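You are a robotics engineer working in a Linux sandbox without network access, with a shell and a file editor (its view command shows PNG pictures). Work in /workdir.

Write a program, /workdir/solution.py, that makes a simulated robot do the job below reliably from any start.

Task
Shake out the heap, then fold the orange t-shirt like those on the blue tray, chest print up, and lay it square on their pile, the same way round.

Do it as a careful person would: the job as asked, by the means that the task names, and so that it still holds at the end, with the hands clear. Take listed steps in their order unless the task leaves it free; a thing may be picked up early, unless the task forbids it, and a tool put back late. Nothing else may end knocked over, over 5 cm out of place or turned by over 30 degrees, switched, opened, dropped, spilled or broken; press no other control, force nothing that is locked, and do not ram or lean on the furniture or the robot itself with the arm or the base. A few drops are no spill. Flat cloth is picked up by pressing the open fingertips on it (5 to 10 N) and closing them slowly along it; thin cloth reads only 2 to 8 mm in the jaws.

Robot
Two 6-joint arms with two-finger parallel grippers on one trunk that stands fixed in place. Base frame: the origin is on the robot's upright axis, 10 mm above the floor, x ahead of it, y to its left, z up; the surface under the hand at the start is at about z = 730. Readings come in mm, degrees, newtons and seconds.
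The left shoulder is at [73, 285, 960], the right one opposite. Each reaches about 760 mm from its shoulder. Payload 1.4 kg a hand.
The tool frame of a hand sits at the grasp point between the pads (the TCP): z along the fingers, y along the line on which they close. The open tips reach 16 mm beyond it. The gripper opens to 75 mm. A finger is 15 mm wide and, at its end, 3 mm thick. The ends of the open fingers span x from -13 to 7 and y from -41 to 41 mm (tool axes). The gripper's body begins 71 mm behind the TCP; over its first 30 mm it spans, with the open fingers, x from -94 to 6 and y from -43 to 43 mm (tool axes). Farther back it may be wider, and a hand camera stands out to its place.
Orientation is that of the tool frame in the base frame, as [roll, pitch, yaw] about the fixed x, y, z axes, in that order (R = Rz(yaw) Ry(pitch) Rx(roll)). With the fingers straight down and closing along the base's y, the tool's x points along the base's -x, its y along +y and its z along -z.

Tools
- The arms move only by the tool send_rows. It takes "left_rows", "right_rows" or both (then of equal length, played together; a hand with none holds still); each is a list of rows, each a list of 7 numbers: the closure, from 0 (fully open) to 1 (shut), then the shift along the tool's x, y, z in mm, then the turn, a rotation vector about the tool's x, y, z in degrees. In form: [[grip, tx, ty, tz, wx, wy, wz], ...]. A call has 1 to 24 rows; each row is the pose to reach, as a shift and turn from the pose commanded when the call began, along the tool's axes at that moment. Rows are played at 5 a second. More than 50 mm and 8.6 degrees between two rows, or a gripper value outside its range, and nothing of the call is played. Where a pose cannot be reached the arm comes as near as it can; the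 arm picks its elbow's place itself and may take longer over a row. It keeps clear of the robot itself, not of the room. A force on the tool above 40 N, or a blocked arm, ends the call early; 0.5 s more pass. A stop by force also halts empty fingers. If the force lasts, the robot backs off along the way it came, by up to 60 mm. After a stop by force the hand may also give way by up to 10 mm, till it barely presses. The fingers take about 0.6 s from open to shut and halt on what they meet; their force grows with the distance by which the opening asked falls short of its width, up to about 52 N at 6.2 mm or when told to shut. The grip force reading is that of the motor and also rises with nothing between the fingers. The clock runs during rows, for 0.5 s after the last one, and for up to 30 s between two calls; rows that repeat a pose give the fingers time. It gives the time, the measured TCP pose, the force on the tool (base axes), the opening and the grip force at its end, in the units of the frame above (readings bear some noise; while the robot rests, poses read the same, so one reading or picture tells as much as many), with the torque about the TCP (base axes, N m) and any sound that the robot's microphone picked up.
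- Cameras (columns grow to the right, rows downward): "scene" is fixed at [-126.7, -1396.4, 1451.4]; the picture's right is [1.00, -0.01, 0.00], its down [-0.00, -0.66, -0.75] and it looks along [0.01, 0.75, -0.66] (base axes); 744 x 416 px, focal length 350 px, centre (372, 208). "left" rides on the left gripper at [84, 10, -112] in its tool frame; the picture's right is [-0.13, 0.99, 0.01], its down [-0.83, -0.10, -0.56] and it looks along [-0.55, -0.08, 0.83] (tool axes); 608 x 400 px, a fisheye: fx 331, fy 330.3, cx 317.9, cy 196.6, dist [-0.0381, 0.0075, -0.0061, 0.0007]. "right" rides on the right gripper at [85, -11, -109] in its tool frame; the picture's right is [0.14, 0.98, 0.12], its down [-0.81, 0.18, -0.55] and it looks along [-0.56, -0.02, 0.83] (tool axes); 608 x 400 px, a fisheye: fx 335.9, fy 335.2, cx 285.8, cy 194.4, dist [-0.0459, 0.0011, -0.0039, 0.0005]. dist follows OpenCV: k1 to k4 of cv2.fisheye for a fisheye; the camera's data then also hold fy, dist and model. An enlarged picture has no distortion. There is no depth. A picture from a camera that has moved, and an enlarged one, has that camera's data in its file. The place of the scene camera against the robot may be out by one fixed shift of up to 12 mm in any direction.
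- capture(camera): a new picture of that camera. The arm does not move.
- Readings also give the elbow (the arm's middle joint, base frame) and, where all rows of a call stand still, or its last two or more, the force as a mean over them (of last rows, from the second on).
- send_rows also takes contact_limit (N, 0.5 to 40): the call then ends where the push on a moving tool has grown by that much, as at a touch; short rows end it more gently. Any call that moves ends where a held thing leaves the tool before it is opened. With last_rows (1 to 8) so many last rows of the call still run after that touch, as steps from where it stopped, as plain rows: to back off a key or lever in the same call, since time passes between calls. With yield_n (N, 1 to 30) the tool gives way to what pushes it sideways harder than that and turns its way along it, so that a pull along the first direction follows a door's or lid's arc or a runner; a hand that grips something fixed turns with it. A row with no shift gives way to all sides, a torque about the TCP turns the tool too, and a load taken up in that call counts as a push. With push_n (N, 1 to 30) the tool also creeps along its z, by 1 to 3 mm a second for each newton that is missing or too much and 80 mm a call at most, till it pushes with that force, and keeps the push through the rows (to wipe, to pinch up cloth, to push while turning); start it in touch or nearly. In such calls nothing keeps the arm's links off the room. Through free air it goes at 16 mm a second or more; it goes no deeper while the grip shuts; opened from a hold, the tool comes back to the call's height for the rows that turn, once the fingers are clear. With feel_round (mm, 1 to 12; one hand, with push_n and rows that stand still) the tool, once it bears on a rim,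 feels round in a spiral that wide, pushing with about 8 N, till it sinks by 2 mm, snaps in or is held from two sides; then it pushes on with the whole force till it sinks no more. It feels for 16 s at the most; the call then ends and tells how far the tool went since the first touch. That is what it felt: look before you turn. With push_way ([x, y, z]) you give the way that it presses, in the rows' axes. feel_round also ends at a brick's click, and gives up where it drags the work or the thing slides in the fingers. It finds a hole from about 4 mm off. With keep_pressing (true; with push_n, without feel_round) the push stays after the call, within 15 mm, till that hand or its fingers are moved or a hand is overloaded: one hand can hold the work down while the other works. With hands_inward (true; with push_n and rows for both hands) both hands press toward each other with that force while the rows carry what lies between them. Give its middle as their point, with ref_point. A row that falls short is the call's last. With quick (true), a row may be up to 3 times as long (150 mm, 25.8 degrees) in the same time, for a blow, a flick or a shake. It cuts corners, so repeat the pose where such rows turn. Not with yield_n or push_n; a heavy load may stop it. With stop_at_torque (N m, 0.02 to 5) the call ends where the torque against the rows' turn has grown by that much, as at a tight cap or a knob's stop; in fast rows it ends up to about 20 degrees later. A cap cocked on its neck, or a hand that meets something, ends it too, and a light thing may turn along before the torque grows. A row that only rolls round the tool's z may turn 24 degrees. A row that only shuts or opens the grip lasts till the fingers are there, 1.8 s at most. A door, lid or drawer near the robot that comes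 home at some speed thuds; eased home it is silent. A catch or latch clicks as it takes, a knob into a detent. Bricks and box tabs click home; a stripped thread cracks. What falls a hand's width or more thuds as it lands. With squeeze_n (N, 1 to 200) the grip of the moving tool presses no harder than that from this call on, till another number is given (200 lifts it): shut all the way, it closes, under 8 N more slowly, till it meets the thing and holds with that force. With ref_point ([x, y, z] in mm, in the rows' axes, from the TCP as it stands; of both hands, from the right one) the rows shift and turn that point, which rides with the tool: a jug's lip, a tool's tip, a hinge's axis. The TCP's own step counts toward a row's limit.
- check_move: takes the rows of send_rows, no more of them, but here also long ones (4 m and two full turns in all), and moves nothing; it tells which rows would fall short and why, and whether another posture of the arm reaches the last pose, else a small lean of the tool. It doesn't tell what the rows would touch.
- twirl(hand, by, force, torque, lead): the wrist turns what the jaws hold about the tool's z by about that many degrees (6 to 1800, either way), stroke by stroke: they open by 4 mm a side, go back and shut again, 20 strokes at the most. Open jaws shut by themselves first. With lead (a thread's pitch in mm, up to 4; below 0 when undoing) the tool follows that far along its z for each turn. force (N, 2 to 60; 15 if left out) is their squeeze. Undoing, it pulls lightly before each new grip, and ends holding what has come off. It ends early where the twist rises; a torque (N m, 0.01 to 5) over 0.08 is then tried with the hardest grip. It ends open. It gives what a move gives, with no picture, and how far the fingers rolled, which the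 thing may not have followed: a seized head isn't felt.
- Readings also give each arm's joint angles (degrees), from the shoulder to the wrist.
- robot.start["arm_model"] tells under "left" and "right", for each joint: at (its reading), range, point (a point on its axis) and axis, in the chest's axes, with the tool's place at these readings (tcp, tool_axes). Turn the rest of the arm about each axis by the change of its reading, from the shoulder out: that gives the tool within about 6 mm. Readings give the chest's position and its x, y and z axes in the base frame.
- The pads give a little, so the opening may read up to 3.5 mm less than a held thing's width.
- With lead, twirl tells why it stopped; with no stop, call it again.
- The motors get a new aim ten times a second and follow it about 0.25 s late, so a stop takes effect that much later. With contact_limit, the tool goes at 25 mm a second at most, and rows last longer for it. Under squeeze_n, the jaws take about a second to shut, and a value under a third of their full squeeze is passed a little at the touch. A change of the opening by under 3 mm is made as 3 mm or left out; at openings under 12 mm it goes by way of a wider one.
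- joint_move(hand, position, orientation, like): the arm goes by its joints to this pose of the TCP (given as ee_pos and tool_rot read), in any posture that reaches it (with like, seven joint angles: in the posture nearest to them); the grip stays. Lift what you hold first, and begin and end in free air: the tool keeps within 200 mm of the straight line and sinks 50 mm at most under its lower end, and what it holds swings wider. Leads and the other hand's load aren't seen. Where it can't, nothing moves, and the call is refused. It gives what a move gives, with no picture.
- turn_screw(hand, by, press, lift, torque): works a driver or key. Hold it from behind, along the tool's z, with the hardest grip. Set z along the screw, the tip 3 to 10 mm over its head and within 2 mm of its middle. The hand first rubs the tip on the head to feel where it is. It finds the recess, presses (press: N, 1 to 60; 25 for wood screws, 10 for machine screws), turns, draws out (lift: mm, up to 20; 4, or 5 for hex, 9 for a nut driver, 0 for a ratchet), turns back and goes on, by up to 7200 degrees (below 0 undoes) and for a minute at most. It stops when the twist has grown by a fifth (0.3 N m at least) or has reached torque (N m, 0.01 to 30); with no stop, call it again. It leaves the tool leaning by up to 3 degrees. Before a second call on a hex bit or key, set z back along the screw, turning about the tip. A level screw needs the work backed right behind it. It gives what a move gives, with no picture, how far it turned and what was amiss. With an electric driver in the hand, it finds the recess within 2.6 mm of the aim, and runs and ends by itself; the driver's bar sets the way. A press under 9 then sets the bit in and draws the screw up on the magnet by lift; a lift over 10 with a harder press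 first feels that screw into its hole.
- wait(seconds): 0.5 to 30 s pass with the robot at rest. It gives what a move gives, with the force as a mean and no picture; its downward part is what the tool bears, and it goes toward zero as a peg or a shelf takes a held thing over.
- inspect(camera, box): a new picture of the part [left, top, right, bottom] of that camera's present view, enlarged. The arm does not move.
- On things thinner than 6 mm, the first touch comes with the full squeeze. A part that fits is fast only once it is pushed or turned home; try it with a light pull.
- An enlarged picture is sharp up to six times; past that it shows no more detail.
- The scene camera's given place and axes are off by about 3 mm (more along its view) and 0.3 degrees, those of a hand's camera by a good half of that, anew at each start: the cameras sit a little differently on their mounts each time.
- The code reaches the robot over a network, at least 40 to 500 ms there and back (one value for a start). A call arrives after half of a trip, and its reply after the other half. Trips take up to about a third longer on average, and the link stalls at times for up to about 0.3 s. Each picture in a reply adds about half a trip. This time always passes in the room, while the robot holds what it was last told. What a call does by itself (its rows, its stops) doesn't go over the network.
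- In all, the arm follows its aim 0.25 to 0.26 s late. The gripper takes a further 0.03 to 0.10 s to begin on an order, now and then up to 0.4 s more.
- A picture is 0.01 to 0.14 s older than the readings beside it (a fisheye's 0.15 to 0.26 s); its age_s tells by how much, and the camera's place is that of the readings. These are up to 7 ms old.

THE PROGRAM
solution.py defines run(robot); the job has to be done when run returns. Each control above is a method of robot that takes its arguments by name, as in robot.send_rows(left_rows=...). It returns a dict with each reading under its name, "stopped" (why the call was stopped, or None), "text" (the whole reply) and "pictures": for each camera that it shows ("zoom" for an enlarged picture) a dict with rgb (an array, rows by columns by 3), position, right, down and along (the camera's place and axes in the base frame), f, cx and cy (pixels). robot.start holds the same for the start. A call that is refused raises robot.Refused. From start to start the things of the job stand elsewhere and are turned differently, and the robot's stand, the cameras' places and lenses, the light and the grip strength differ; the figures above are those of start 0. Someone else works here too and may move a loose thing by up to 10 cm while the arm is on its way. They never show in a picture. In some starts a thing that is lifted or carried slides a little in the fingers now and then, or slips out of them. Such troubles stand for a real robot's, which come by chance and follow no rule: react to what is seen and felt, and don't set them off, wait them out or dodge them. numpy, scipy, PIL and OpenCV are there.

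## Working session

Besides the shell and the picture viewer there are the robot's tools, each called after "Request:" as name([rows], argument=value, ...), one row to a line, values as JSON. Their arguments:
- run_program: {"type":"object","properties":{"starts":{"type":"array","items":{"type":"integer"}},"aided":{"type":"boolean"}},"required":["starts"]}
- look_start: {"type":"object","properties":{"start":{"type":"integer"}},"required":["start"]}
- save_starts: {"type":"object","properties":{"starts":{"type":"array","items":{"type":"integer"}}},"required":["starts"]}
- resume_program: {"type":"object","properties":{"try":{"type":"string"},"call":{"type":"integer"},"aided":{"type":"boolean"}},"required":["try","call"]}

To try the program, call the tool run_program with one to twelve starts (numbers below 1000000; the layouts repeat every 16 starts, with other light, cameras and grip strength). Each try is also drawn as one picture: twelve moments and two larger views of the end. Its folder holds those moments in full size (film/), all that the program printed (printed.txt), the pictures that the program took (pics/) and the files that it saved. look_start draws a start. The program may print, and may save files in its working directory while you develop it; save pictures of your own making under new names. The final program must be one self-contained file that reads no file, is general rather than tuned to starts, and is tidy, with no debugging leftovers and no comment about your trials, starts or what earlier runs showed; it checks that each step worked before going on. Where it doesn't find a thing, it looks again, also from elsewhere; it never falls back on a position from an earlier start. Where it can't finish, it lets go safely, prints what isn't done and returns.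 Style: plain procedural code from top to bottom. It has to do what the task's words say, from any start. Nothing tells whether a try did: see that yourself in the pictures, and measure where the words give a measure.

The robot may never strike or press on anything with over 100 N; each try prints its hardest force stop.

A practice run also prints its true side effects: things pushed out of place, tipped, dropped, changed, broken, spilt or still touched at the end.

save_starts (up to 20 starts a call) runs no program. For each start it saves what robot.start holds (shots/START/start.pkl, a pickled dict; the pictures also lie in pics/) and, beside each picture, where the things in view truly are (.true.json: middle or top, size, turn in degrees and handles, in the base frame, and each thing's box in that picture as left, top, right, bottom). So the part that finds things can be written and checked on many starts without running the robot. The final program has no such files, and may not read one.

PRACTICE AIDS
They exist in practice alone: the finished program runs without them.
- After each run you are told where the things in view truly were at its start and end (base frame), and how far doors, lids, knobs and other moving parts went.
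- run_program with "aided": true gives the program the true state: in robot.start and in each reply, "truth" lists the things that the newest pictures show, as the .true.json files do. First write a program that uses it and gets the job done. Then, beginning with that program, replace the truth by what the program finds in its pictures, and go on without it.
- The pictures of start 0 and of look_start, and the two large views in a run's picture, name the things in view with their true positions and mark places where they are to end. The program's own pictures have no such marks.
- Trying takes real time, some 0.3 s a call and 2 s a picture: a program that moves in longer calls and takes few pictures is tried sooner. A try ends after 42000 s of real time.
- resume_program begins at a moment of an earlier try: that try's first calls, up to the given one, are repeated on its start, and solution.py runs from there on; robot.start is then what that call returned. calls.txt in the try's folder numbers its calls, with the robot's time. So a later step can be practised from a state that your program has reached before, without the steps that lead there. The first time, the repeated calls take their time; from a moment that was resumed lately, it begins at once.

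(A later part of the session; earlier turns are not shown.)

View /workdir/v/m.jpg

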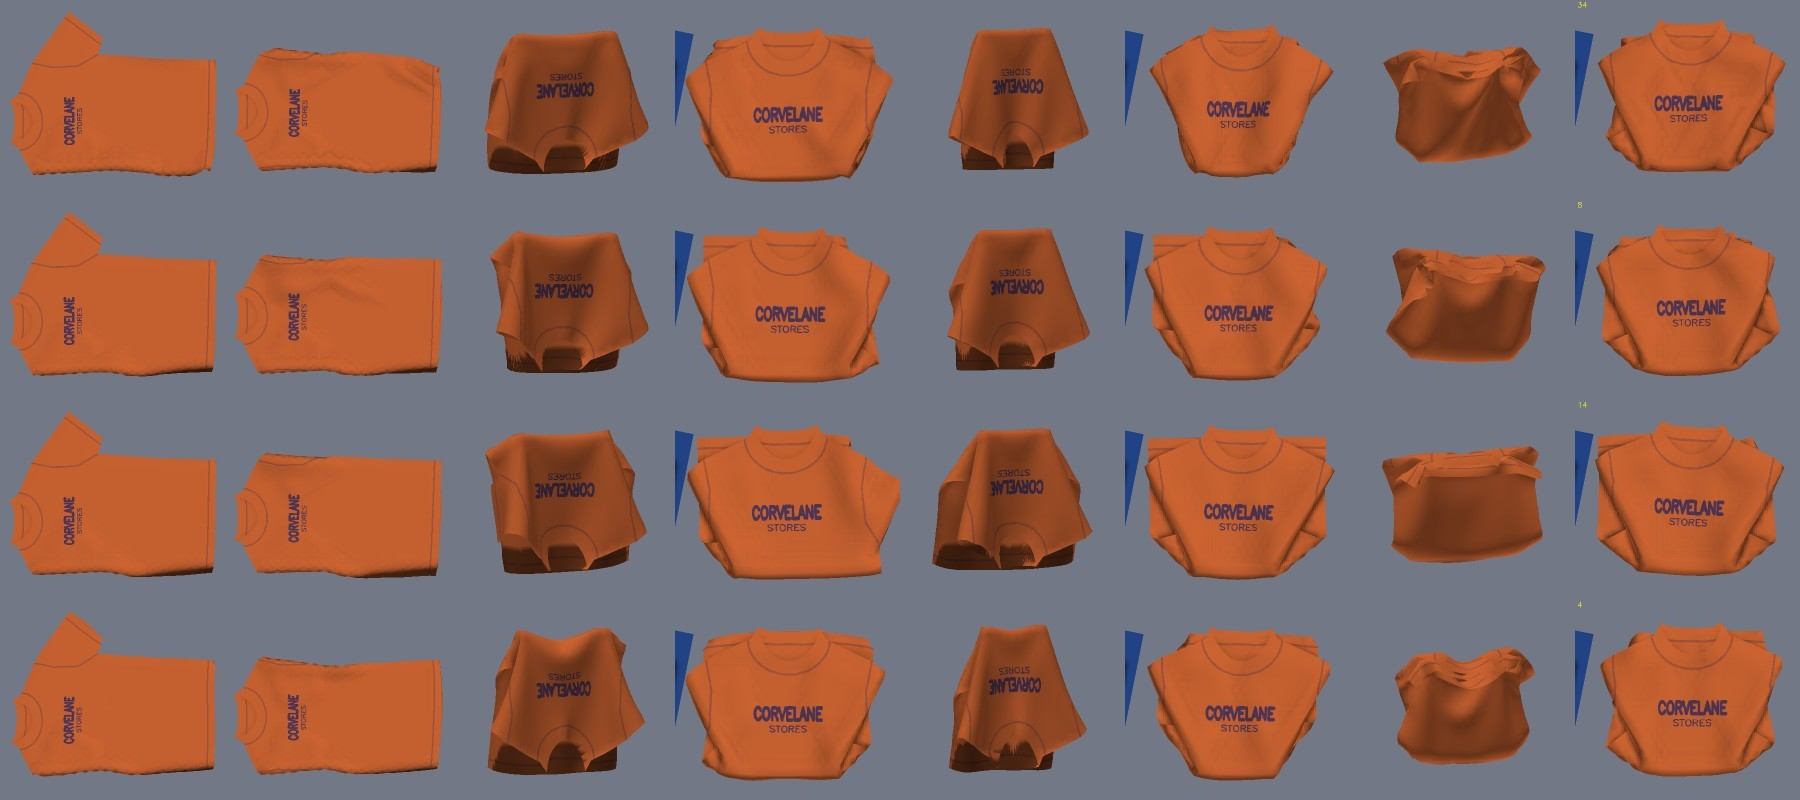

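```bash
cd /workdir; ls; wc -l src/* sim/*.py; cat src/a_arm.py
```

```text
__pycache__
a.log
b.log
build.sh
chain.py
ctl
fake.py
hires.py
lk.py
mont.py
old
pics
runs
shots
show.py
sim
solution.py
src
start0
t3.py
t4.py
t5.py
t6.py
tf.py
top.log
v
   245 src/a_arm.py
   241 src/b_see.py
    91 src/c_hand.py
    94 src/dev.py
   202 src/e3.py
    48 src/e3a.py
    30 src/e4.py
   312 sim/bot.py
     2 sim/cat.py
   462 sim/cloth.py
    34 sim/f1.py
    38 sim/f2.py
   370 sim/jit.py
    19 sim/t1.py
    17 sim/t2.py
    14 sim/t3.py
    18 sim/tj.py
  2237 total
import numpy as np
import cv2
from scipy import ndimage
from scipy.spatial.transform import Rotation

HANDS = ("left", "right")
MIRROR = np.array([-1, 1, 1, 1, -1, -1])

# Arm geometry in mm and degrees, joint stiffness in N m per radian.
FOOT = {"left": np.array([60.0, 300.0, 960.0]), "right": np.array([60.0, -300.0, 960.0])}
SHOULDER, UPPER, FORE, FORE_BEND, WRIST, FINGER, TCP_OFFSET = 20.0, 264.0, 252.2, 13.77, 74.1, 166.2, 44.3
Q_MIN = np.array([-140.0, -88.0, 20.0, -88.0, -88.0, -118.0])
Q_MAX = np.array([140.0, 118.0, 165.0, 88.0, 88.0, 118.0])
STIFFNESS = np.array([80.0, 80.0, 80.0, 10.0, 10.0, 10.0])
LINK_MASS = np.array([0.0, 1.3, 0.9, 0.45, 0.35, 0.6])
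TIP = np.array([3.0, 0.0, 16.0])
HAND_CORNERS = np.array([[102, 0, -95], [102, 0, -128], [-94, 60, -71], [-94, -60, -71], [6, 60, -71], [6, -60, -71]], float)
HAND_BALLS = np.array([[-5, 0, -10, 28], [-35, 0, -55, 45], [-44, 30, -95, 52], [-44, -30, -95, 52], [-60, 0, -165, 60],
                       [84, 0, -110, 28], [30, 0, -115, 20]], float)
TRUNK = (178.0, 490.0, 858.0)
FINGERS_DOWN = np.diag([-1.0, 1.0, -1.0])


class Trouble(Exception):
    """A step could not be carried out as planned."""


# ---------------------------------------------------------------- geometry

def unit(v):
    v = np.asarray(v, float)
    return v / np.maximum(np.linalg.norm(v, axis=-1, keepdims=True), 1e-9)


def length(v):
    return np.linalg.norm(v, axis=-1)


def heading(v):
    return np.degrees(np.arctan2(v[..., 1], v[..., 0]))


def direction(degrees):
    return np.stack([np.cos(np.radians(degrees)), np.sin(np.radians(degrees))], -1)


def wrap(degrees, period=360.0):
    return (degrees + period / 2) % period - period / 2


def turn(axis, degrees):
    """Rotation matrices about the axis x (0), y (1) or z (2)."""
    a = np.radians(np.asarray(degrees, float))
    i, j = (axis + 1) % 3, (axis + 2) % 3
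    R = np.zeros(a.shape + (3, 3))
    R[..., axis, axis] = 1
    R[..., i, i] = R[..., j, j] = np.cos(a)
    R[..., j, i] = np.sin(a)
    R[..., i, j] = -np.sin(a)
    return R


def attitude(yaw, tilt, roll=0.0):
    """Tool axes with the fingers leaning by tilt from straight down toward the heading yaw."""
    return turn(2, yaw) @ turn(1, -np.asarray(tilt, float)) @ FINGERS_DOWN @ turn(2, roll)


def forward(hand, q):
    """TCP position, tool axes, and a point on and the direction of each joint axis."""
    A = turn(2, q[0])
    lean = np.cumsum(q[1:4]) - [0, FORE_BEND, 0]
    links = (A @ turn(1, lean))[:, :, 2] * [[UPPER], [FORE], [WRIST]]
    points = FOOT[hand] + np.cumsum([np.zeros(3), SHOULDER * A[:, 0], *links, np.zeros(3)], 0)
    B = A @ turn(1, lean[2])
    R = B @ turn(0, -q[4]) @ turn(2, q[5])
    axes = np.array([A[:, 2], A[:, 1], A[:, 1], A[:, 1], -B[:, 0], R[:, 2]])
    return points[5] + R @ [TCP_OFFSET, 0, FINGER], R, points, axes


def inverse(hand, p, R):
    """Joint angles for TCP poses; beyond the arm's length the elbow's angle falls below its range."""
    w = p - R @ [TCP_OFFSET, 0, FINGER] - FOOT[hand]
    q1 = heading(w)
    local = turn(2, -q1) @ R
    q5 = np.degrees(np.arcsin(np.clip(local[..., 1, 2], -1, 1)))
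    lean = wrap(np.degrees(np.arctan2(local[..., 0, 2], local[..., 2, 2])) - 110) + 110
    r = length(w[..., :2]) - SHOULDER - WRIST * np.sin(np.radians(lean))
    h = w[..., 2] - WRIST * np.cos(np.radians(lean))
    span = np.hypot(r, h)
    bend = np.arccos(np.clip((span ** 2 - UPPER ** 2 - FORE ** 2) / (2 * UPPER * FORE), -1, 1))
    q2 = np.degrees(np.arctan2(r, h) - np.arctan2(FORE * np.sin(bend), UPPER + FORE * np.cos(bend)))
    q3 = np.degrees(bend) + FORE_BEND - np.maximum(span - UPPER - FORE, 0)
    q6 = heading((turn(0, q5) @ turn(1, -lean) @ local)[..., :, 0])
    return np.stack([q1, q2, q3, lean - q2 - q3, q5, q6], -1)


def gravity_torque(R, points, axes):
    middles = np.array([points[0], points[1:3].mean(0), points[2:4].mean(0), points[4] + 40 * axes[4],
                        points[4] + 30 * R[:, 2], points[4] + R @ [5, 0, 85]])
    weights = np.outer(LINK_MASS, [0, 0, -9.81e-3])
    moments = np.cross(middles[None] - points[:, None], weights[None]) * np.triu(np.ones((6, 6)))[..., None]
    return (moments.sum(1) * axes).sum(1)


def joint_error(errors, torque):
    """True minus read joint angles: offsets, sag under gravity, and play in the wrist."""
    return errors[:6] + errors[6:12] * torque + np.eye(6)[4] * errors[12] * np.tanh(torque[4] / 0.05)


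def foot_turn(errors):
    return turn(0, errors[16]) @ turn(1, errors[17])


def true_pose(rig, hand, q):
    """Where the fingertips and the tool's axes truly are when the motors read q."""
    errors = rig["errors"][hand]
    p, R = forward(hand, q + joint_error(errors, gravity_torque(*forward(hand, q)[1:])))[:2]
    T = foot_turn(errors)
    return FOOT[hand] + errors[13:16] + T @ (p + R @ TIP - FOOT[hand]), T @ R


def true_joints(rig, hand, tip, R):
    errors = rig["errors"][hand]
    T = foot_turn(errors)
    return inverse(hand, (tip - R @ TIP - FOOT[hand] - errors[13:16]) @ T + FOOT[hand], T.T @ R)


def motor_joints(rig, hand, tip, R, force=(0.0, 0.0, 0.0)):
    """The angles to command so that the fingertips are at tip and exert this force."""
    q = true_joints(rig, hand, np.asarray(tip, float), R)
    p, R, points, axes = forward(hand, q)
    torque = np.cross(axes, p + R @ TIP - points) @ force / 1000
    q = q - joint_error(rig["errors"][hand], gravity_torque(R, points, axes)) + np.degrees(torque / STIFFNESS)
    return np.clip(q, Q_MIN + 0.5, Q_MAX - 0.5)


def leeway(rig, hand, tip, R):
    """The least distance to a joint's limit (degrees) or of the hand to the table or the trunk (mm), and the joint angles."""
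    q = true_joints(rig, hand, tip, R) - rig["errors"][hand][:6]
    x, y, z = np.moveaxis(tip[..., None] + R @ (HAND_CORNERS - TIP).T, -2, 0)
    body = np.minimum(z - rig["table_z"] - 6, np.max([x - TRUNK[0], np.abs(y) - TRUNK[1], z - TRUNK[2]], 0)).min(-1)
    return np.minimum(np.minimum(q - Q_MIN, Q_MAX - q).min(-1), body), q


def arm_balls(hand, q):
    p, R, points, _ = forward(hand, q)
    arm = np.linspace(points[2], points[3], 4)
    return np.vstack([p + HAND_BALLS[:, :3] @ R.T, arm]), np.r_[HAND_BALLS[:, 3], 55, 40, 40, 50]


def gap_between_arms(q_left, q_right):
    (a, ra), (b, rb) = arm_balls("left", q_left), arm_balls("right", q_right)
    return (length(a[:, None] - b[None]) - ra[:, None] - rb[None]).min()


# ---------------------------------------------------------------- moving

def read_pose(reply, hand):
    R = Rotation.from_euler("xyz", reply[hand + "_tool_rot"], degrees=True).as_matrix()
    return np.array(reply[hand + "_ee_pos"], float), R


def read_joints(rig, hand):
    return inverse(hand, *read_pose(rig["reply"], hand))


def fingertips(rig, hand):
    return true_pose(rig, hand, read_joints(rig, hand))[0]


def step_size(hand, a, b):
    """The step between two sets of joint angles, as a share of the longest ordinary row."""
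    (pa, Ra), (pb, Rb) = forward(hand, a)[:2], forward(hand, b)[:2]
    return max(length(pa - pb) / 49, np.degrees(Rotation.from_matrix(Ra.T @ Rb).magnitude()) / 8.4)


def play(rig, plans):
    """Plays rows of six joint angles and a closure, for one hand or both."""
    count = max(len(plan) for plan in plans.values())
    plans = {hand: np.array([rig["aim"][hand], *plan, *[plan[-1]] * (count - len(plan))]) for hand, plan in plans.items()}
    sizes = [max(step_size(hand, plan[i], plan[i + 1]) for hand, plan in plans.items()) for i in range(count)]
    times = np.concatenate([np.linspace(i, i + 1, int(size / 2.9 * (1 if size < 2.9 else 1.2)) + 2)[1:] for i, size in enumerate(sizes)])
    for first in range(0, len(times), 24):
        rows = {}
        for hand, plan in plans.items():
            p0, R0 = forward(hand, rig["aim"][hand])[:2]
            rows[hand + "_rows"] = []
            for row in np.stack([np.interp(times[first:first + 24], range(count + 1), column) for column in plan.T], 1):
                p, R = forward(hand, row)[:2]
                spin = Rotation.from_matrix(R0.T @ R).as_rotvec(degrees=True)
                rows[hand + "_rows"].append(np.r_[np.clip(row[6], 0, 1), (p - p0) @ R0, spin].tolist())
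                rig["aim"][hand] = row
        rig["reply"] = rig["robot"].send_rows(quick=bool(max(sizes) > 1), **rows)
        if rig["reply"]["stopped"] or "out of reach" in rig["reply"]["text"]:
            for hand in plans:
                rig["aim"][hand] = np.r_[read_joints(rig, hand), rig["aim"][hand][6]]
            raise Trouble(f"a move ended early ({rig['reply']['stopped'] or 'it fell short'})")


def joint_path(hand, start, goal, pace=1.6):
    steps = np.linspace(start[:6], goal[:6], 9)
    count = int(8 * max(step_size(hand, a, b) for a, b in zip(steps, steps[1:])) / pace) + 1
    count = max(count, int(np.abs(goal[:6] - start[:6]).max() / 20) + 1)
    return [np.r_[q, goal[6]] for q in np.linspace(start[:6], goal[:6], count + 1)[1:]]


def go(rig, goals, rest=0):
    """Moves the joints straight to their goals (six angles and a closure for each hand)."""
    plans = {hand: joint_path(hand, rig["aim"][hand], np.asarray(goal, float)) for hand, goal in goals.items()}
    play(rig, {hand: plan + plan[-1:] * rest for hand, plan in plans.items()})


YAWS, TILTS = np.meshgrid(np.arange(-170.0, 171, 5), np.arange(-40.0, 131, 5), indexing="ij")


def roll_at(rig, hand, tips):
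    """At the greatest heights the hand rolls, so that its camera stays out of the hanging cloth."""
    return np.interp(tips[..., 2], [1440, 1540], [0, 80 if hand == "right" else -80])


def plan_attitudes(rig, hand, tips, ridges, weights, start=None):
    """Tool axes for each point of a path, so that all are in reach, the wrist turns little and the
    pinched ridge of cloth runs toward the given headings. Also returns the least leeway."""
    effort = np.arange(-5, 6) ** 2 * 0.25
    rolls, totals = roll_at(rig, hand, tips), []
    for tip, roll, ridge, weight in zip(tips, rolls, ridges, weights):
        room, q = leeway(rig, hand, tip, attitude(YAWS, TILTS, roll))
        cost = 0.1 * np.maximum(12 - room, 0) ** 2 + 300 * (room < 2) + 2e-4 * TILTS ** 2
        cost += weight * np.sin(np.radians(YAWS - ridge)) ** 2 + 0.002 * np.maximum(70 - q[..., 2], 0) ** 2
        if totals:
            cost += ndimage.grey_erosion(totals[-1], structure=-effort[:, None] - effort, mode="nearest")
        elif start is not None:
            cost += 300 * (3 - (attitude(YAWS, TILTS, roll) * start).sum((-1, -2)))
        totals.append(cost)
    chosen = []
    for cost in totals[::-1]:
        if chosen:
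            cost = cost + 0.01 * ((YAWS - chosen[-1][0]) ** 2 + (TILTS - chosen[-1][1]) ** 2)
        best = np.argmin(cost)
        chosen.append((YAWS.flat[best], TILTS.flat[best]))
    chosen = np.array(chosen[::-1])
    smooth = ndimage.convolve1d(chosen, [0.25, 0.5, 0.25], axis=0, mode="nearest")
    fits = leeway(rig, hand, tips, attitude(*smooth.T, rolls))[0] > 6
    axes = attitude(*np.where(fits[:, None], smooth, chosen).T, rolls)
    return axes, leeway(rig, hand, tips, axes)[0]
```

```bash
cd /workdir; cat src/b_see.py src/c_hand.py
```

```text
# ---------------------------------------------------------------- cameras

# Postures of the right arm for looking; the left arm takes their mirror images.
SURVEY = np.array([[0, -10, 88, 85, 0, 0], [0, 0, 65, 86, -20, -100], [15, 15, 50, 86, 10, -100], [-10, 25, 50, 80, 0, -90],
                   [15, 35, 55, 80, 0, -45], [10, 40, 50, 50, 10, -20], [-20, 15, 90, 60, 0, 30], [-20, 15, 50, 86, 0, 90],
                   [5, 15, 50, 86, 0, 100], [0, 0, 65, 86, 20, 100]], float)
# The view from above: x at its top, y at its left, mm a pixel, rows and columns.
MAP_X, MAP_Y, MAP_MM, MAP_SHAPE = 1100.0, 720.0, 2.0, (520, 740)
# Expected size of an arm's errors: joint offsets, sag, play, shift and lean of its foot, turn and shift of its camera.
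ARM_GUESS = np.r_[np.zeros(6), 0, 0.06, 0.03, 0.35, 0, 0, 0.2, 0, 0, 0, 0, -0.4, np.zeros(6)]
ARM_SPREAD = np.r_[0.5, 0.6, 0.6, 3, 2, 2.5, 0.01, 0.05, 0.05, 0.5, 0.7, 0.01, 0.3, 14, 8, 5, 0.3, 0.4, 0.2, 0.2, 0.2, 2, 2, 2]


def project(cam, points):
    """Pixels of points in the base frame."""
    d = np.asarray(points, float) - cam["position"]
    x, y, z = d @ cam["right"], d @ cam["down"], d @ cam["along"]
    if cam.get("model") == "fisheye":
        r = np.hypot(x, y) + 1e-9
        t = np.minimum(np.arctan2(r, z), 1.5)
        scale = t * np.polyval([*cam["dist"][::-1], 1], t * t) / r
    else:
        scale = 1 / np.maximum(z, 1e-3)
    return np.stack([cam["cx"] + cam["f"] * x * scale, cam["cy"] + cam.get("fy", cam["f"]) * y * scale], -1)


def sample(image, pixels, how=cv2.INTER_LINEAR):
    return cv2.remap(image, np.clip(pixels, -9, 9999).astype(np.float32), None, how)


def orangeness(rgb):
    level = rgb.astype(np.float32) + 4
    rest = level[..., 1:].mean(-1)
    return (level[..., 0] - rest) / (level[..., 0] + rest)


def take_view(rig, hand, box=None):
    """A picture of a hand's camera, with the arm's posture and the pixels that its shut fingers leave free."""
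    if box is None:
        cam = rig["robot"].capture(camera=hand)["pictures"][hand]
    else:
        cam = rig["robot"].inspect(camera=hand, box=[int(v) for v in box])["pictures"]["zoom"]
    p, R = read_pose(rig["reply"], hand)
    free = np.ones(cam["rgb"].shape[:2], np.uint8)
    for part in ([[8, -5, 22], [8, 5, 22], [8, 38, -71], [8, -38, -71]], [[10, -62, -62], [10, 62, -62], [10, 62, -150], [10, -62, -150]]):
        corners = p + np.array(part, float) @ R.T
        rim = np.vstack([np.linspace(a, b, 12) for a, b in zip(corners, np.roll(corners, -1, 0))])
        cv2.fillPoly(free, [np.clip(project(cam, rim), -9999, 9999).astype(np.int32)], 0)
    if box is None:
        v, u = np.indices(free.shape)
        free[np.hypot(u - cam["cx"], v - cam["cy"]) > 0.98 * cam["f"]] = 0
    free[[0, 1, -2, -1]] = free[:, [0, 1, -2, -1]] = 0
    q = read_joints(rig, hand)
    return {"hand": hand, "cam": cam, "q": q, "read": (p, R), "torque": gravity_torque(*forward(hand, q)[1:]), "free": free}


def true_camera(view, errors):
    """The camera's data corrected for the arm's errors."""
    hand, cam, (p0, R0) = view["hand"], dict(view["cam"]), view["read"]
    p, R = forward(hand, view["q"] + joint_error(errors, view["torque"]))[:2]
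    T = foot_turn(errors)
    cam["turn"] = T @ R @ turn(0, errors[18]) @ turn(1, errors[19]) @ turn(2, errors[20]) @ R0.T
    cam["position"] = FOOT[hand] + errors[13:16] + T @ (p - FOOT[hand] + R @ ((cam["position"] - p0) @ R0 + errors[21:24]))
    for axis in ("right", "down", "along"):
        cam[axis] = cam["turn"] @ cam[axis]
    return cam


def to_map(xy):
    xy = np.asarray(xy, float)
    return np.stack([MAP_Y - xy[..., 1], MAP_X - xy[..., 0]], -1) / MAP_MM


def from_map(pixels):
    pixels = np.asarray(pixels, float) * MAP_MM
    return np.stack([MAP_X - pixels[..., 1], MAP_Y - pixels[..., 0]], -1)


def at_height(xy, z):
    xy = np.asarray(xy, float)[..., :2]
    return np.concatenate([xy, np.broadcast_to(z, xy.shape[:-1])[..., None]], -1)


MAP_POINTS = from_map(np.stack(np.indices(MAP_SHAPE)[::-1], -1))


def map_polygon(corners):
    return cv2.fillPoly(np.zeros(MAP_SHAPE, np.uint8), [np.round(to_map(corners)).astype(np.int32)], 1) > 0


def grow(mask, mm):
    """Widens a mask of the view from above by so many mm, or narrows it."""
    if mm < 0:
        return ~grow(~mask, -mm)
    return cv2.distanceTransform((~mask).astype(np.uint8), cv2.DIST_L2, 5) <= mm / MAP_MM


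def largest_blob(mask):
    labels, count = ndimage.label(mask)
    return labels == 1 + np.argmax(np.bincount(labels.ravel(), minlength=2)[1:]) if count else mask


# ---------------------------------------------------------------- calibration on the table's and the tray's edges

def room_corners(room):
    near, far, right, left, yaw, z, _, tray_x, tray_y, tray_yaw, tray_width, tray_length, rim = room
    table = np.array([[near, right, z], [near, left, z], [far, left, z], [far, right, z]]) @ turn(2, yaw).T
    tray = np.array([[-1, -1, 0], [-1, 1, 0], [1, 1, 0], [1, -1, 0]]) * [tray_length / 2, tray_width / 2, 0]
    return table, tray @ turn(2, tray_yaw).T + [tray_x, tray_y, z + rim]


def room_lines(room):
    """The table's three free edges, the foot and top of its upstand, and the tray's four rims."""
    table, tray = room_corners(room)
    ends = np.vstack([table, table + [0, 0, room[6]], tray])
    return ends[[[0, 1], [1, 2], [3, 0], [2, 3], [6, 7], [8, 9], [9, 10], [10, 11], [11, 8]]]


def find_line(view, cam, kind, ends, window):
    """Two viewing rays on the straight edge that lies within so many pixels of where it is expected."""
    first, last = unit(ends - cam["position"])
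    normal = unit(np.cross(last, first))
    span = np.arccos(first @ last)
    angles = np.arange(0.06 * span, 0.94 * span, 1 / cam["f"])
    along = np.outer(np.cos(angles), first) + np.outer(np.sin(angles), np.cross(first, normal))
    if len(along) < 45:
        return None
    seen = np.flatnonzero(sample(view["free"], project(cam, cam["position"] + along)[None], cv2.INTER_NEAREST))
    if len(seen) < 45:
        return None
    along = along[seen[0]:seen[-1] + 1]
    bins = min(24, len(along) // 8)
    along = along[:len(along) // bins * bins]
    across = np.arange(-window - 2, window + 3)
    pixels = project(cam, cam["position"] + along + across[:, None, None] / cam["f"] * normal)
    usable = sample(view["free" if kind > 4 else "bare"], pixels, cv2.INTER_NEAREST)
    slope = (np.gradient(sample(view["log"], pixels), axis=0) * usable[..., None]).reshape(len(across), bins, -1, 3).mean(2)
    if kind < 3:
        edge = np.sqrt(slope.mean(-1) ** 2 + 4 * slope.var(-1)) / 0.02
    elif kind < 5:
        edge = slope.mean(-1) / (0.1 if kind == 4 else -0.1)
    else:
        outside = np.roll(sample(view["bare"], pixels, cv2.INTER_NEAREST), -3, 0).reshape(len(across), bins, -1).mean(2)
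        edge = slope @ [10, 14, -20] * outside
    edge = np.maximum(edge, 0) / (1 + np.abs(edge))
    shifts = np.arange(-window, window + 0.01, max(0.25, window / 30))
    shares = (np.arange(bins) + 0.5) / bins
    score = sum(np.interp(shifts[:, None] * (1 - s) + shifts * s, across, edge[:, j]) for j, s in enumerate(shares))
    score *= len(along) / len(seen) / bins
    i, j = np.unravel_index(np.argmax(score * (1 - 0.15 * (shifts[:, None] ** 2 + shifts ** 2) / max(window, 12) ** 2)), score.shape)
    if score[i, j] < 0.2:
        return None
    return unit(along[[0, -1]] + np.outer(shifts[[i, j]] / cam["f"], normal)) @ cam["turn"]


def line_misses(values, found):
    """How far, in pixels, the edges found lie from those of the model, and how far the model moves the hands."""
    lines, misses = room_lines(values[:13]), []
    errors = dict(zip(HANDS, values[13:].reshape(2, -1)))
    for view, kinds, rays in found:
        cam = true_camera(view, errors[view["hand"]])
        normals = unit(np.cross(lines[kinds, 0] - cam["position"], lines[kinds, 1] - cam["position"]))
        misses.append(cam["f"] * (rays @ cam["turn"].T * normals).sum(1))
    upright = np.array([0.0, 0, 100, 80, 0, 0])
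    for hand in HANDS:
        p, R = forward(hand, upright)[:2]
        misses.append((true_pose({"errors": errors}, hand, upright)[0] - p - R @ TIP) / 7)
    return np.concatenate(misses)


def find_tray(views, z):
    """Middle, yaw, width and length of the blue rim round something orange, or None."""
    guesses = []
    for view in views:
        pixels = project(view["cam"], at_height(MAP_POINTS, z + 10))
        rgb, free = sample(view["cam"]["rgb"], pixels), sample(view["free"], pixels, cv2.INTER_NEAREST) > 0
        level = np.log(cv2.blur(rgb, (3, 3)) + 6.0)
        blueness, cloth = level @ [-0.6, -0.4, 1.0], orangeness(rgb) > 0.2
        near_cloth = grow(cloth, 70) & ~cloth & free
        if near_cloth.sum() < 500:
            continue
        blue = (blueness > np.percentile(blueness[near_cloth], 30) + 0.3) & grow(cloth, 45) & free & ~cloth
        labels, _ = ndimage.label(grow(grow(grow(blue | cloth, 6), -24), 18))
        votes = np.bincount(labels[blue], minlength=2)[1:]
        blob = labels == 1 + np.argmax(votes)
        if votes.max() < 300:
            continue
        middle, sides, angle = cv2.minAreaRect(MAP_POINTS[blob].astype(np.float32))
        yaw = wrap(angle + (0 if sides[0] > sides[1] else 90), 180)
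        hidden = (grow(blob, 12) & ~blob & ~free).sum() / max((grow(blob, 12) & ~blob).sum(), 1)
        if hidden < 0.3 and 1.1 < max(sides) / min(sides) < 1.5 and length(view["cam"]["position"][:2] - middle) < 450:
            guesses.append([*middle, yaw, min(sides), max(sides)])
    return np.median(guesses, 0) if guesses else None


def calibrate(rig, views):
    """Fits the table, the tray and both arms' errors to the edges in the views; tells whether they fit."""
    tray = find_tray(views, 735.0)
    if tray is None:
        return False
    for view in views:
        view["log"] = np.log(cv2.GaussianBlur(view["cam"]["rgb"].astype(np.float32), (0, 0), 0.7) + 25)
        view["bare"] = view["free"] * cv2.erode((orangeness(view["cam"]["rgb"]) < 0.15).astype(np.uint8), np.ones((5, 5)))
    guess = np.r_[240, 1045, -600, 600, 0, 735, 70, tray, 10, ARM_GUESS, ARM_GUESS]
    spread = np.r_[30, 30, 30, 30, 5, 15, 10, 30, 30, 5, 20, 20, 2, ARM_SPREAD, ARM_SPREAD]
    values = guess.copy()
    for window in (45, 40, 30, 16, 8, 5, 3):
        found = []
        for view in views:
            cam = true_camera(view, values[13:].reshape(2, -1)[HANDS.index(view["hand"])])
            lines = [(kind, find_line(view, cam, kind, ends, window)) for kind, ends in enumerate(room_lines(values[:13]))]
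            lines = [line for line in lines if line[1] is not None]
            if lines:
                found.append((view, np.repeat([kind for kind, _ in lines], 2), np.vstack([rays for _, rays in lines])))
        misses = line_misses(values, found)
        J = np.stack([(line_misses(values + 0.01 * nudge, found) - misses) / 0.01 for nudge in np.diag(spread)], 1)
        step = np.zeros(len(values))
        for _ in range(15):
            weights = np.r_[1 / (max(window / 8, 0.6) ** 2 + (misses + J @ step)[:-6] ** 2), np.ones(6)]
            step = np.linalg.solve(J.T * weights @ J + np.eye(len(values)), -J.T @ (weights * misses) - (values - guess) / spread)
        values += step * spread
    misses = np.abs(line_misses(values, found))
    rig["errors"] = dict(zip(HANDS, values[13:].reshape(2, -1)))
    table, tray = room_corners(values[:13])
    rig.update(room=values[:13], table=table[:, :2], tray=tray[:, :2], table_z=values[5], table_yaw=values[4])
    rig["fit"] = (len(misses), np.median(misses), (misses < 1).sum())
    return (misses < 1).sum() > 6 * len(views)


def survey(rig):
    """Looks at the table from many postures and calibrates on it."""
    for nudge in (0, 8, -8):
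        views = []
        for q in SURVEY + [-abs(nudge), 0, 0, 0, nudge, 0]:
            go(rig, {"left": np.r_[q * MIRROR, 1], "right": np.r_[q, 1]}, rest=1)
            views += [take_view(rig, hand) for hand in HANDS]
        if calibrate(rig, views):
            return views
    raise Trouble("the table and the blue tray were not found")


# ---------------------------------------------------------------- looking at the table

OVERVIEW = np.array([[0, 10, 55, 86, side, 95] for side in (-5, 18, 42)], float)
PARKED = np.array([-15.0, -15, 70, 86, 0, 60])


def overview(rig):
    """Raises both hands and joins their pictures to a view from above."""
    views = []
    for q in OVERVIEW:
        go(rig, {"left": np.r_[q * MIRROR, 1], "right": np.r_[q, 1]}, rest=1)
        views += [take_view(rig, hand) for hand in HANDS]
    return join_views(rig, views)


def join_views(rig, views, height=5.0):
    points = at_height(MAP_POINTS, rig["table_z"] + height)
    rgb, best = np.zeros(MAP_SHAPE + (3,), np.uint8), np.zeros(MAP_SHAPE)
    bare = np.zeros(MAP_SHAPE, bool)
    for view in views:
        cam = view["true"] = true_camera(view, rig["errors"][view["hand"]])
        pixels = project(cam, points)
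        free = sample(view["free"], pixels, cv2.INTER_NEAREST) > 0
        picture = sample(cam["rgb"], pixels)
        worth = free * (cam["position"][2] - points[..., 2]) / length(points - cam["position"])
        rgb[worth > best] = picture[worth > best]
        best = np.maximum(best, worth)
        bare |= free & ~grow((orangeness(cv2.blur(picture, (2, 2))) > 0.2) | ~free, 8)
    cloth = ndimage.binary_fill_holes(orangeness(rgb) > 0.2) & ndimage.binary_fill_holes(~bare & (best > 0))
    shirt = largest_blob(grow(grow(cloth & ~map_polygon(rig["tray"]) & grow(map_polygon(rig["table"]), 15), -4), 4))
    return {"views": views, "rgb": rgb, "cloth": cloth, "shirt": shirt}


# ---------------------------------------------------------------- handling cloth

def route(*legs):
    """Rows along a start and further corner points, each of these with its longest step in mm."""
    rows = [np.asarray(legs[0], float)]
    for goal, step in legs[1:]:
        rows += list(np.linspace(rows[-1], goal, int(length(goal - rows[-1]).max() / step) + 2)[1:])
    return np.array(rows)


def up(heights):
    return np.asarray(heights, float)[..., None, None] * [0, 0, 1.0]


def way_up(hands, spots):
    """Four rows that lead up from the spots, the last ones leaning toward the shoulders."""
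    inward = at_height(unit(np.array([FOOT[hand][:2] for hand in hands]) - spots[:, :2]), 0)
    return spots + up([20, 55, 110, 170]) + np.array([0, 0, 10, 25])[:, None, None] * inward


def plan_carry(rig, hands, path, ridges, weights, held=(None, None), release=True):
    """Tool axes along a path [row, hand, xyz] from the pinch to the release, with the ways there and away."""
    ends = np.pad(np.arange(len(path)), 4, mode="edge")
    ridges, weights = np.broadcast_to(ridges, path.shape[:2])[ends], np.broadcast_to(weights, len(path))[ends]
    path = np.vstack([way_up(hands, path[0])[::-1] if held[0] is None else path[[0] * 4], path,
                      way_up(hands, path[-1]) if release else path[[-1] * 4]])
    plans = [plan_attitudes(rig, hand, path[:, i], ridges[:, i], weights, held[i]) for i, hand in enumerate(hands)]
    room = np.min([plan[1] for plan in plans], 0)
    if len(hands) == 2:
        joints = [true_joints(rig, hand, path[:, i], plans[i][0]) for i, hand in enumerate(hands)]
        room = np.minimum(room, [gap_between_arms(*pair) for pair in zip(*joints)])
    return {"hands": hands, "path": path, "axes": np.stack([plan[0] for plan in plans], 1), "room": room}


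def follow(rig, plan, rows, closures=1.0, shifts=0.0, forces=0.0):
    """Plays these rows of a plan."""
    path, axes = plan["path"][rows] + shifts, plan["axes"][rows]
    closures, forces = np.broadcast_to(closures, len(path)), np.broadcast_to(forces, path.shape)
    play(rig, {hand: [np.r_[motor_joints(rig, hand, path[k, i], axes[k, i], forces[k, i]), closures[k]] for k in range(len(path))]
               for i, hand in enumerate(plan["hands"])})


def pinch(rig, plan, opening=55.0, force=7.0, rows=5):
    """Presses the open fingertips on the cloth and closes them along it."""
    closure = 1 - opening / 75
    goals = {"left": np.r_[PARKED * MIRROR, 1], "right": np.r_[PARKED, 1]}
    for i, hand in enumerate(plan["hands"]):
        goals[hand] = np.r_[motor_joints(rig, hand, plan["path"][0, i], plan["axes"][0, i]), closure]
    go(rig, goals)
    pushes = force * np.r_[0, 0, 0, 0, 0.5, 1, 1 + 0.05 * (-1.0) ** np.arange(rows), 0.9, 0.7]
    closures = np.r_[np.full(5, closure), np.linspace(closure, 0.82, rows), 1, 1, 1]
    follow(rig, plan, [1, 2, 3] + [4] * (rows + 5), closures, forces=up(-pushes))


def let_go(rig, plan, opening=45.0):
    follow(rig, plan, [-5, -5, -5, -4, -3, -2, -1], 1 - opening / 75, up([1, 2, 4, 0, 0, 0, 0]))
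```

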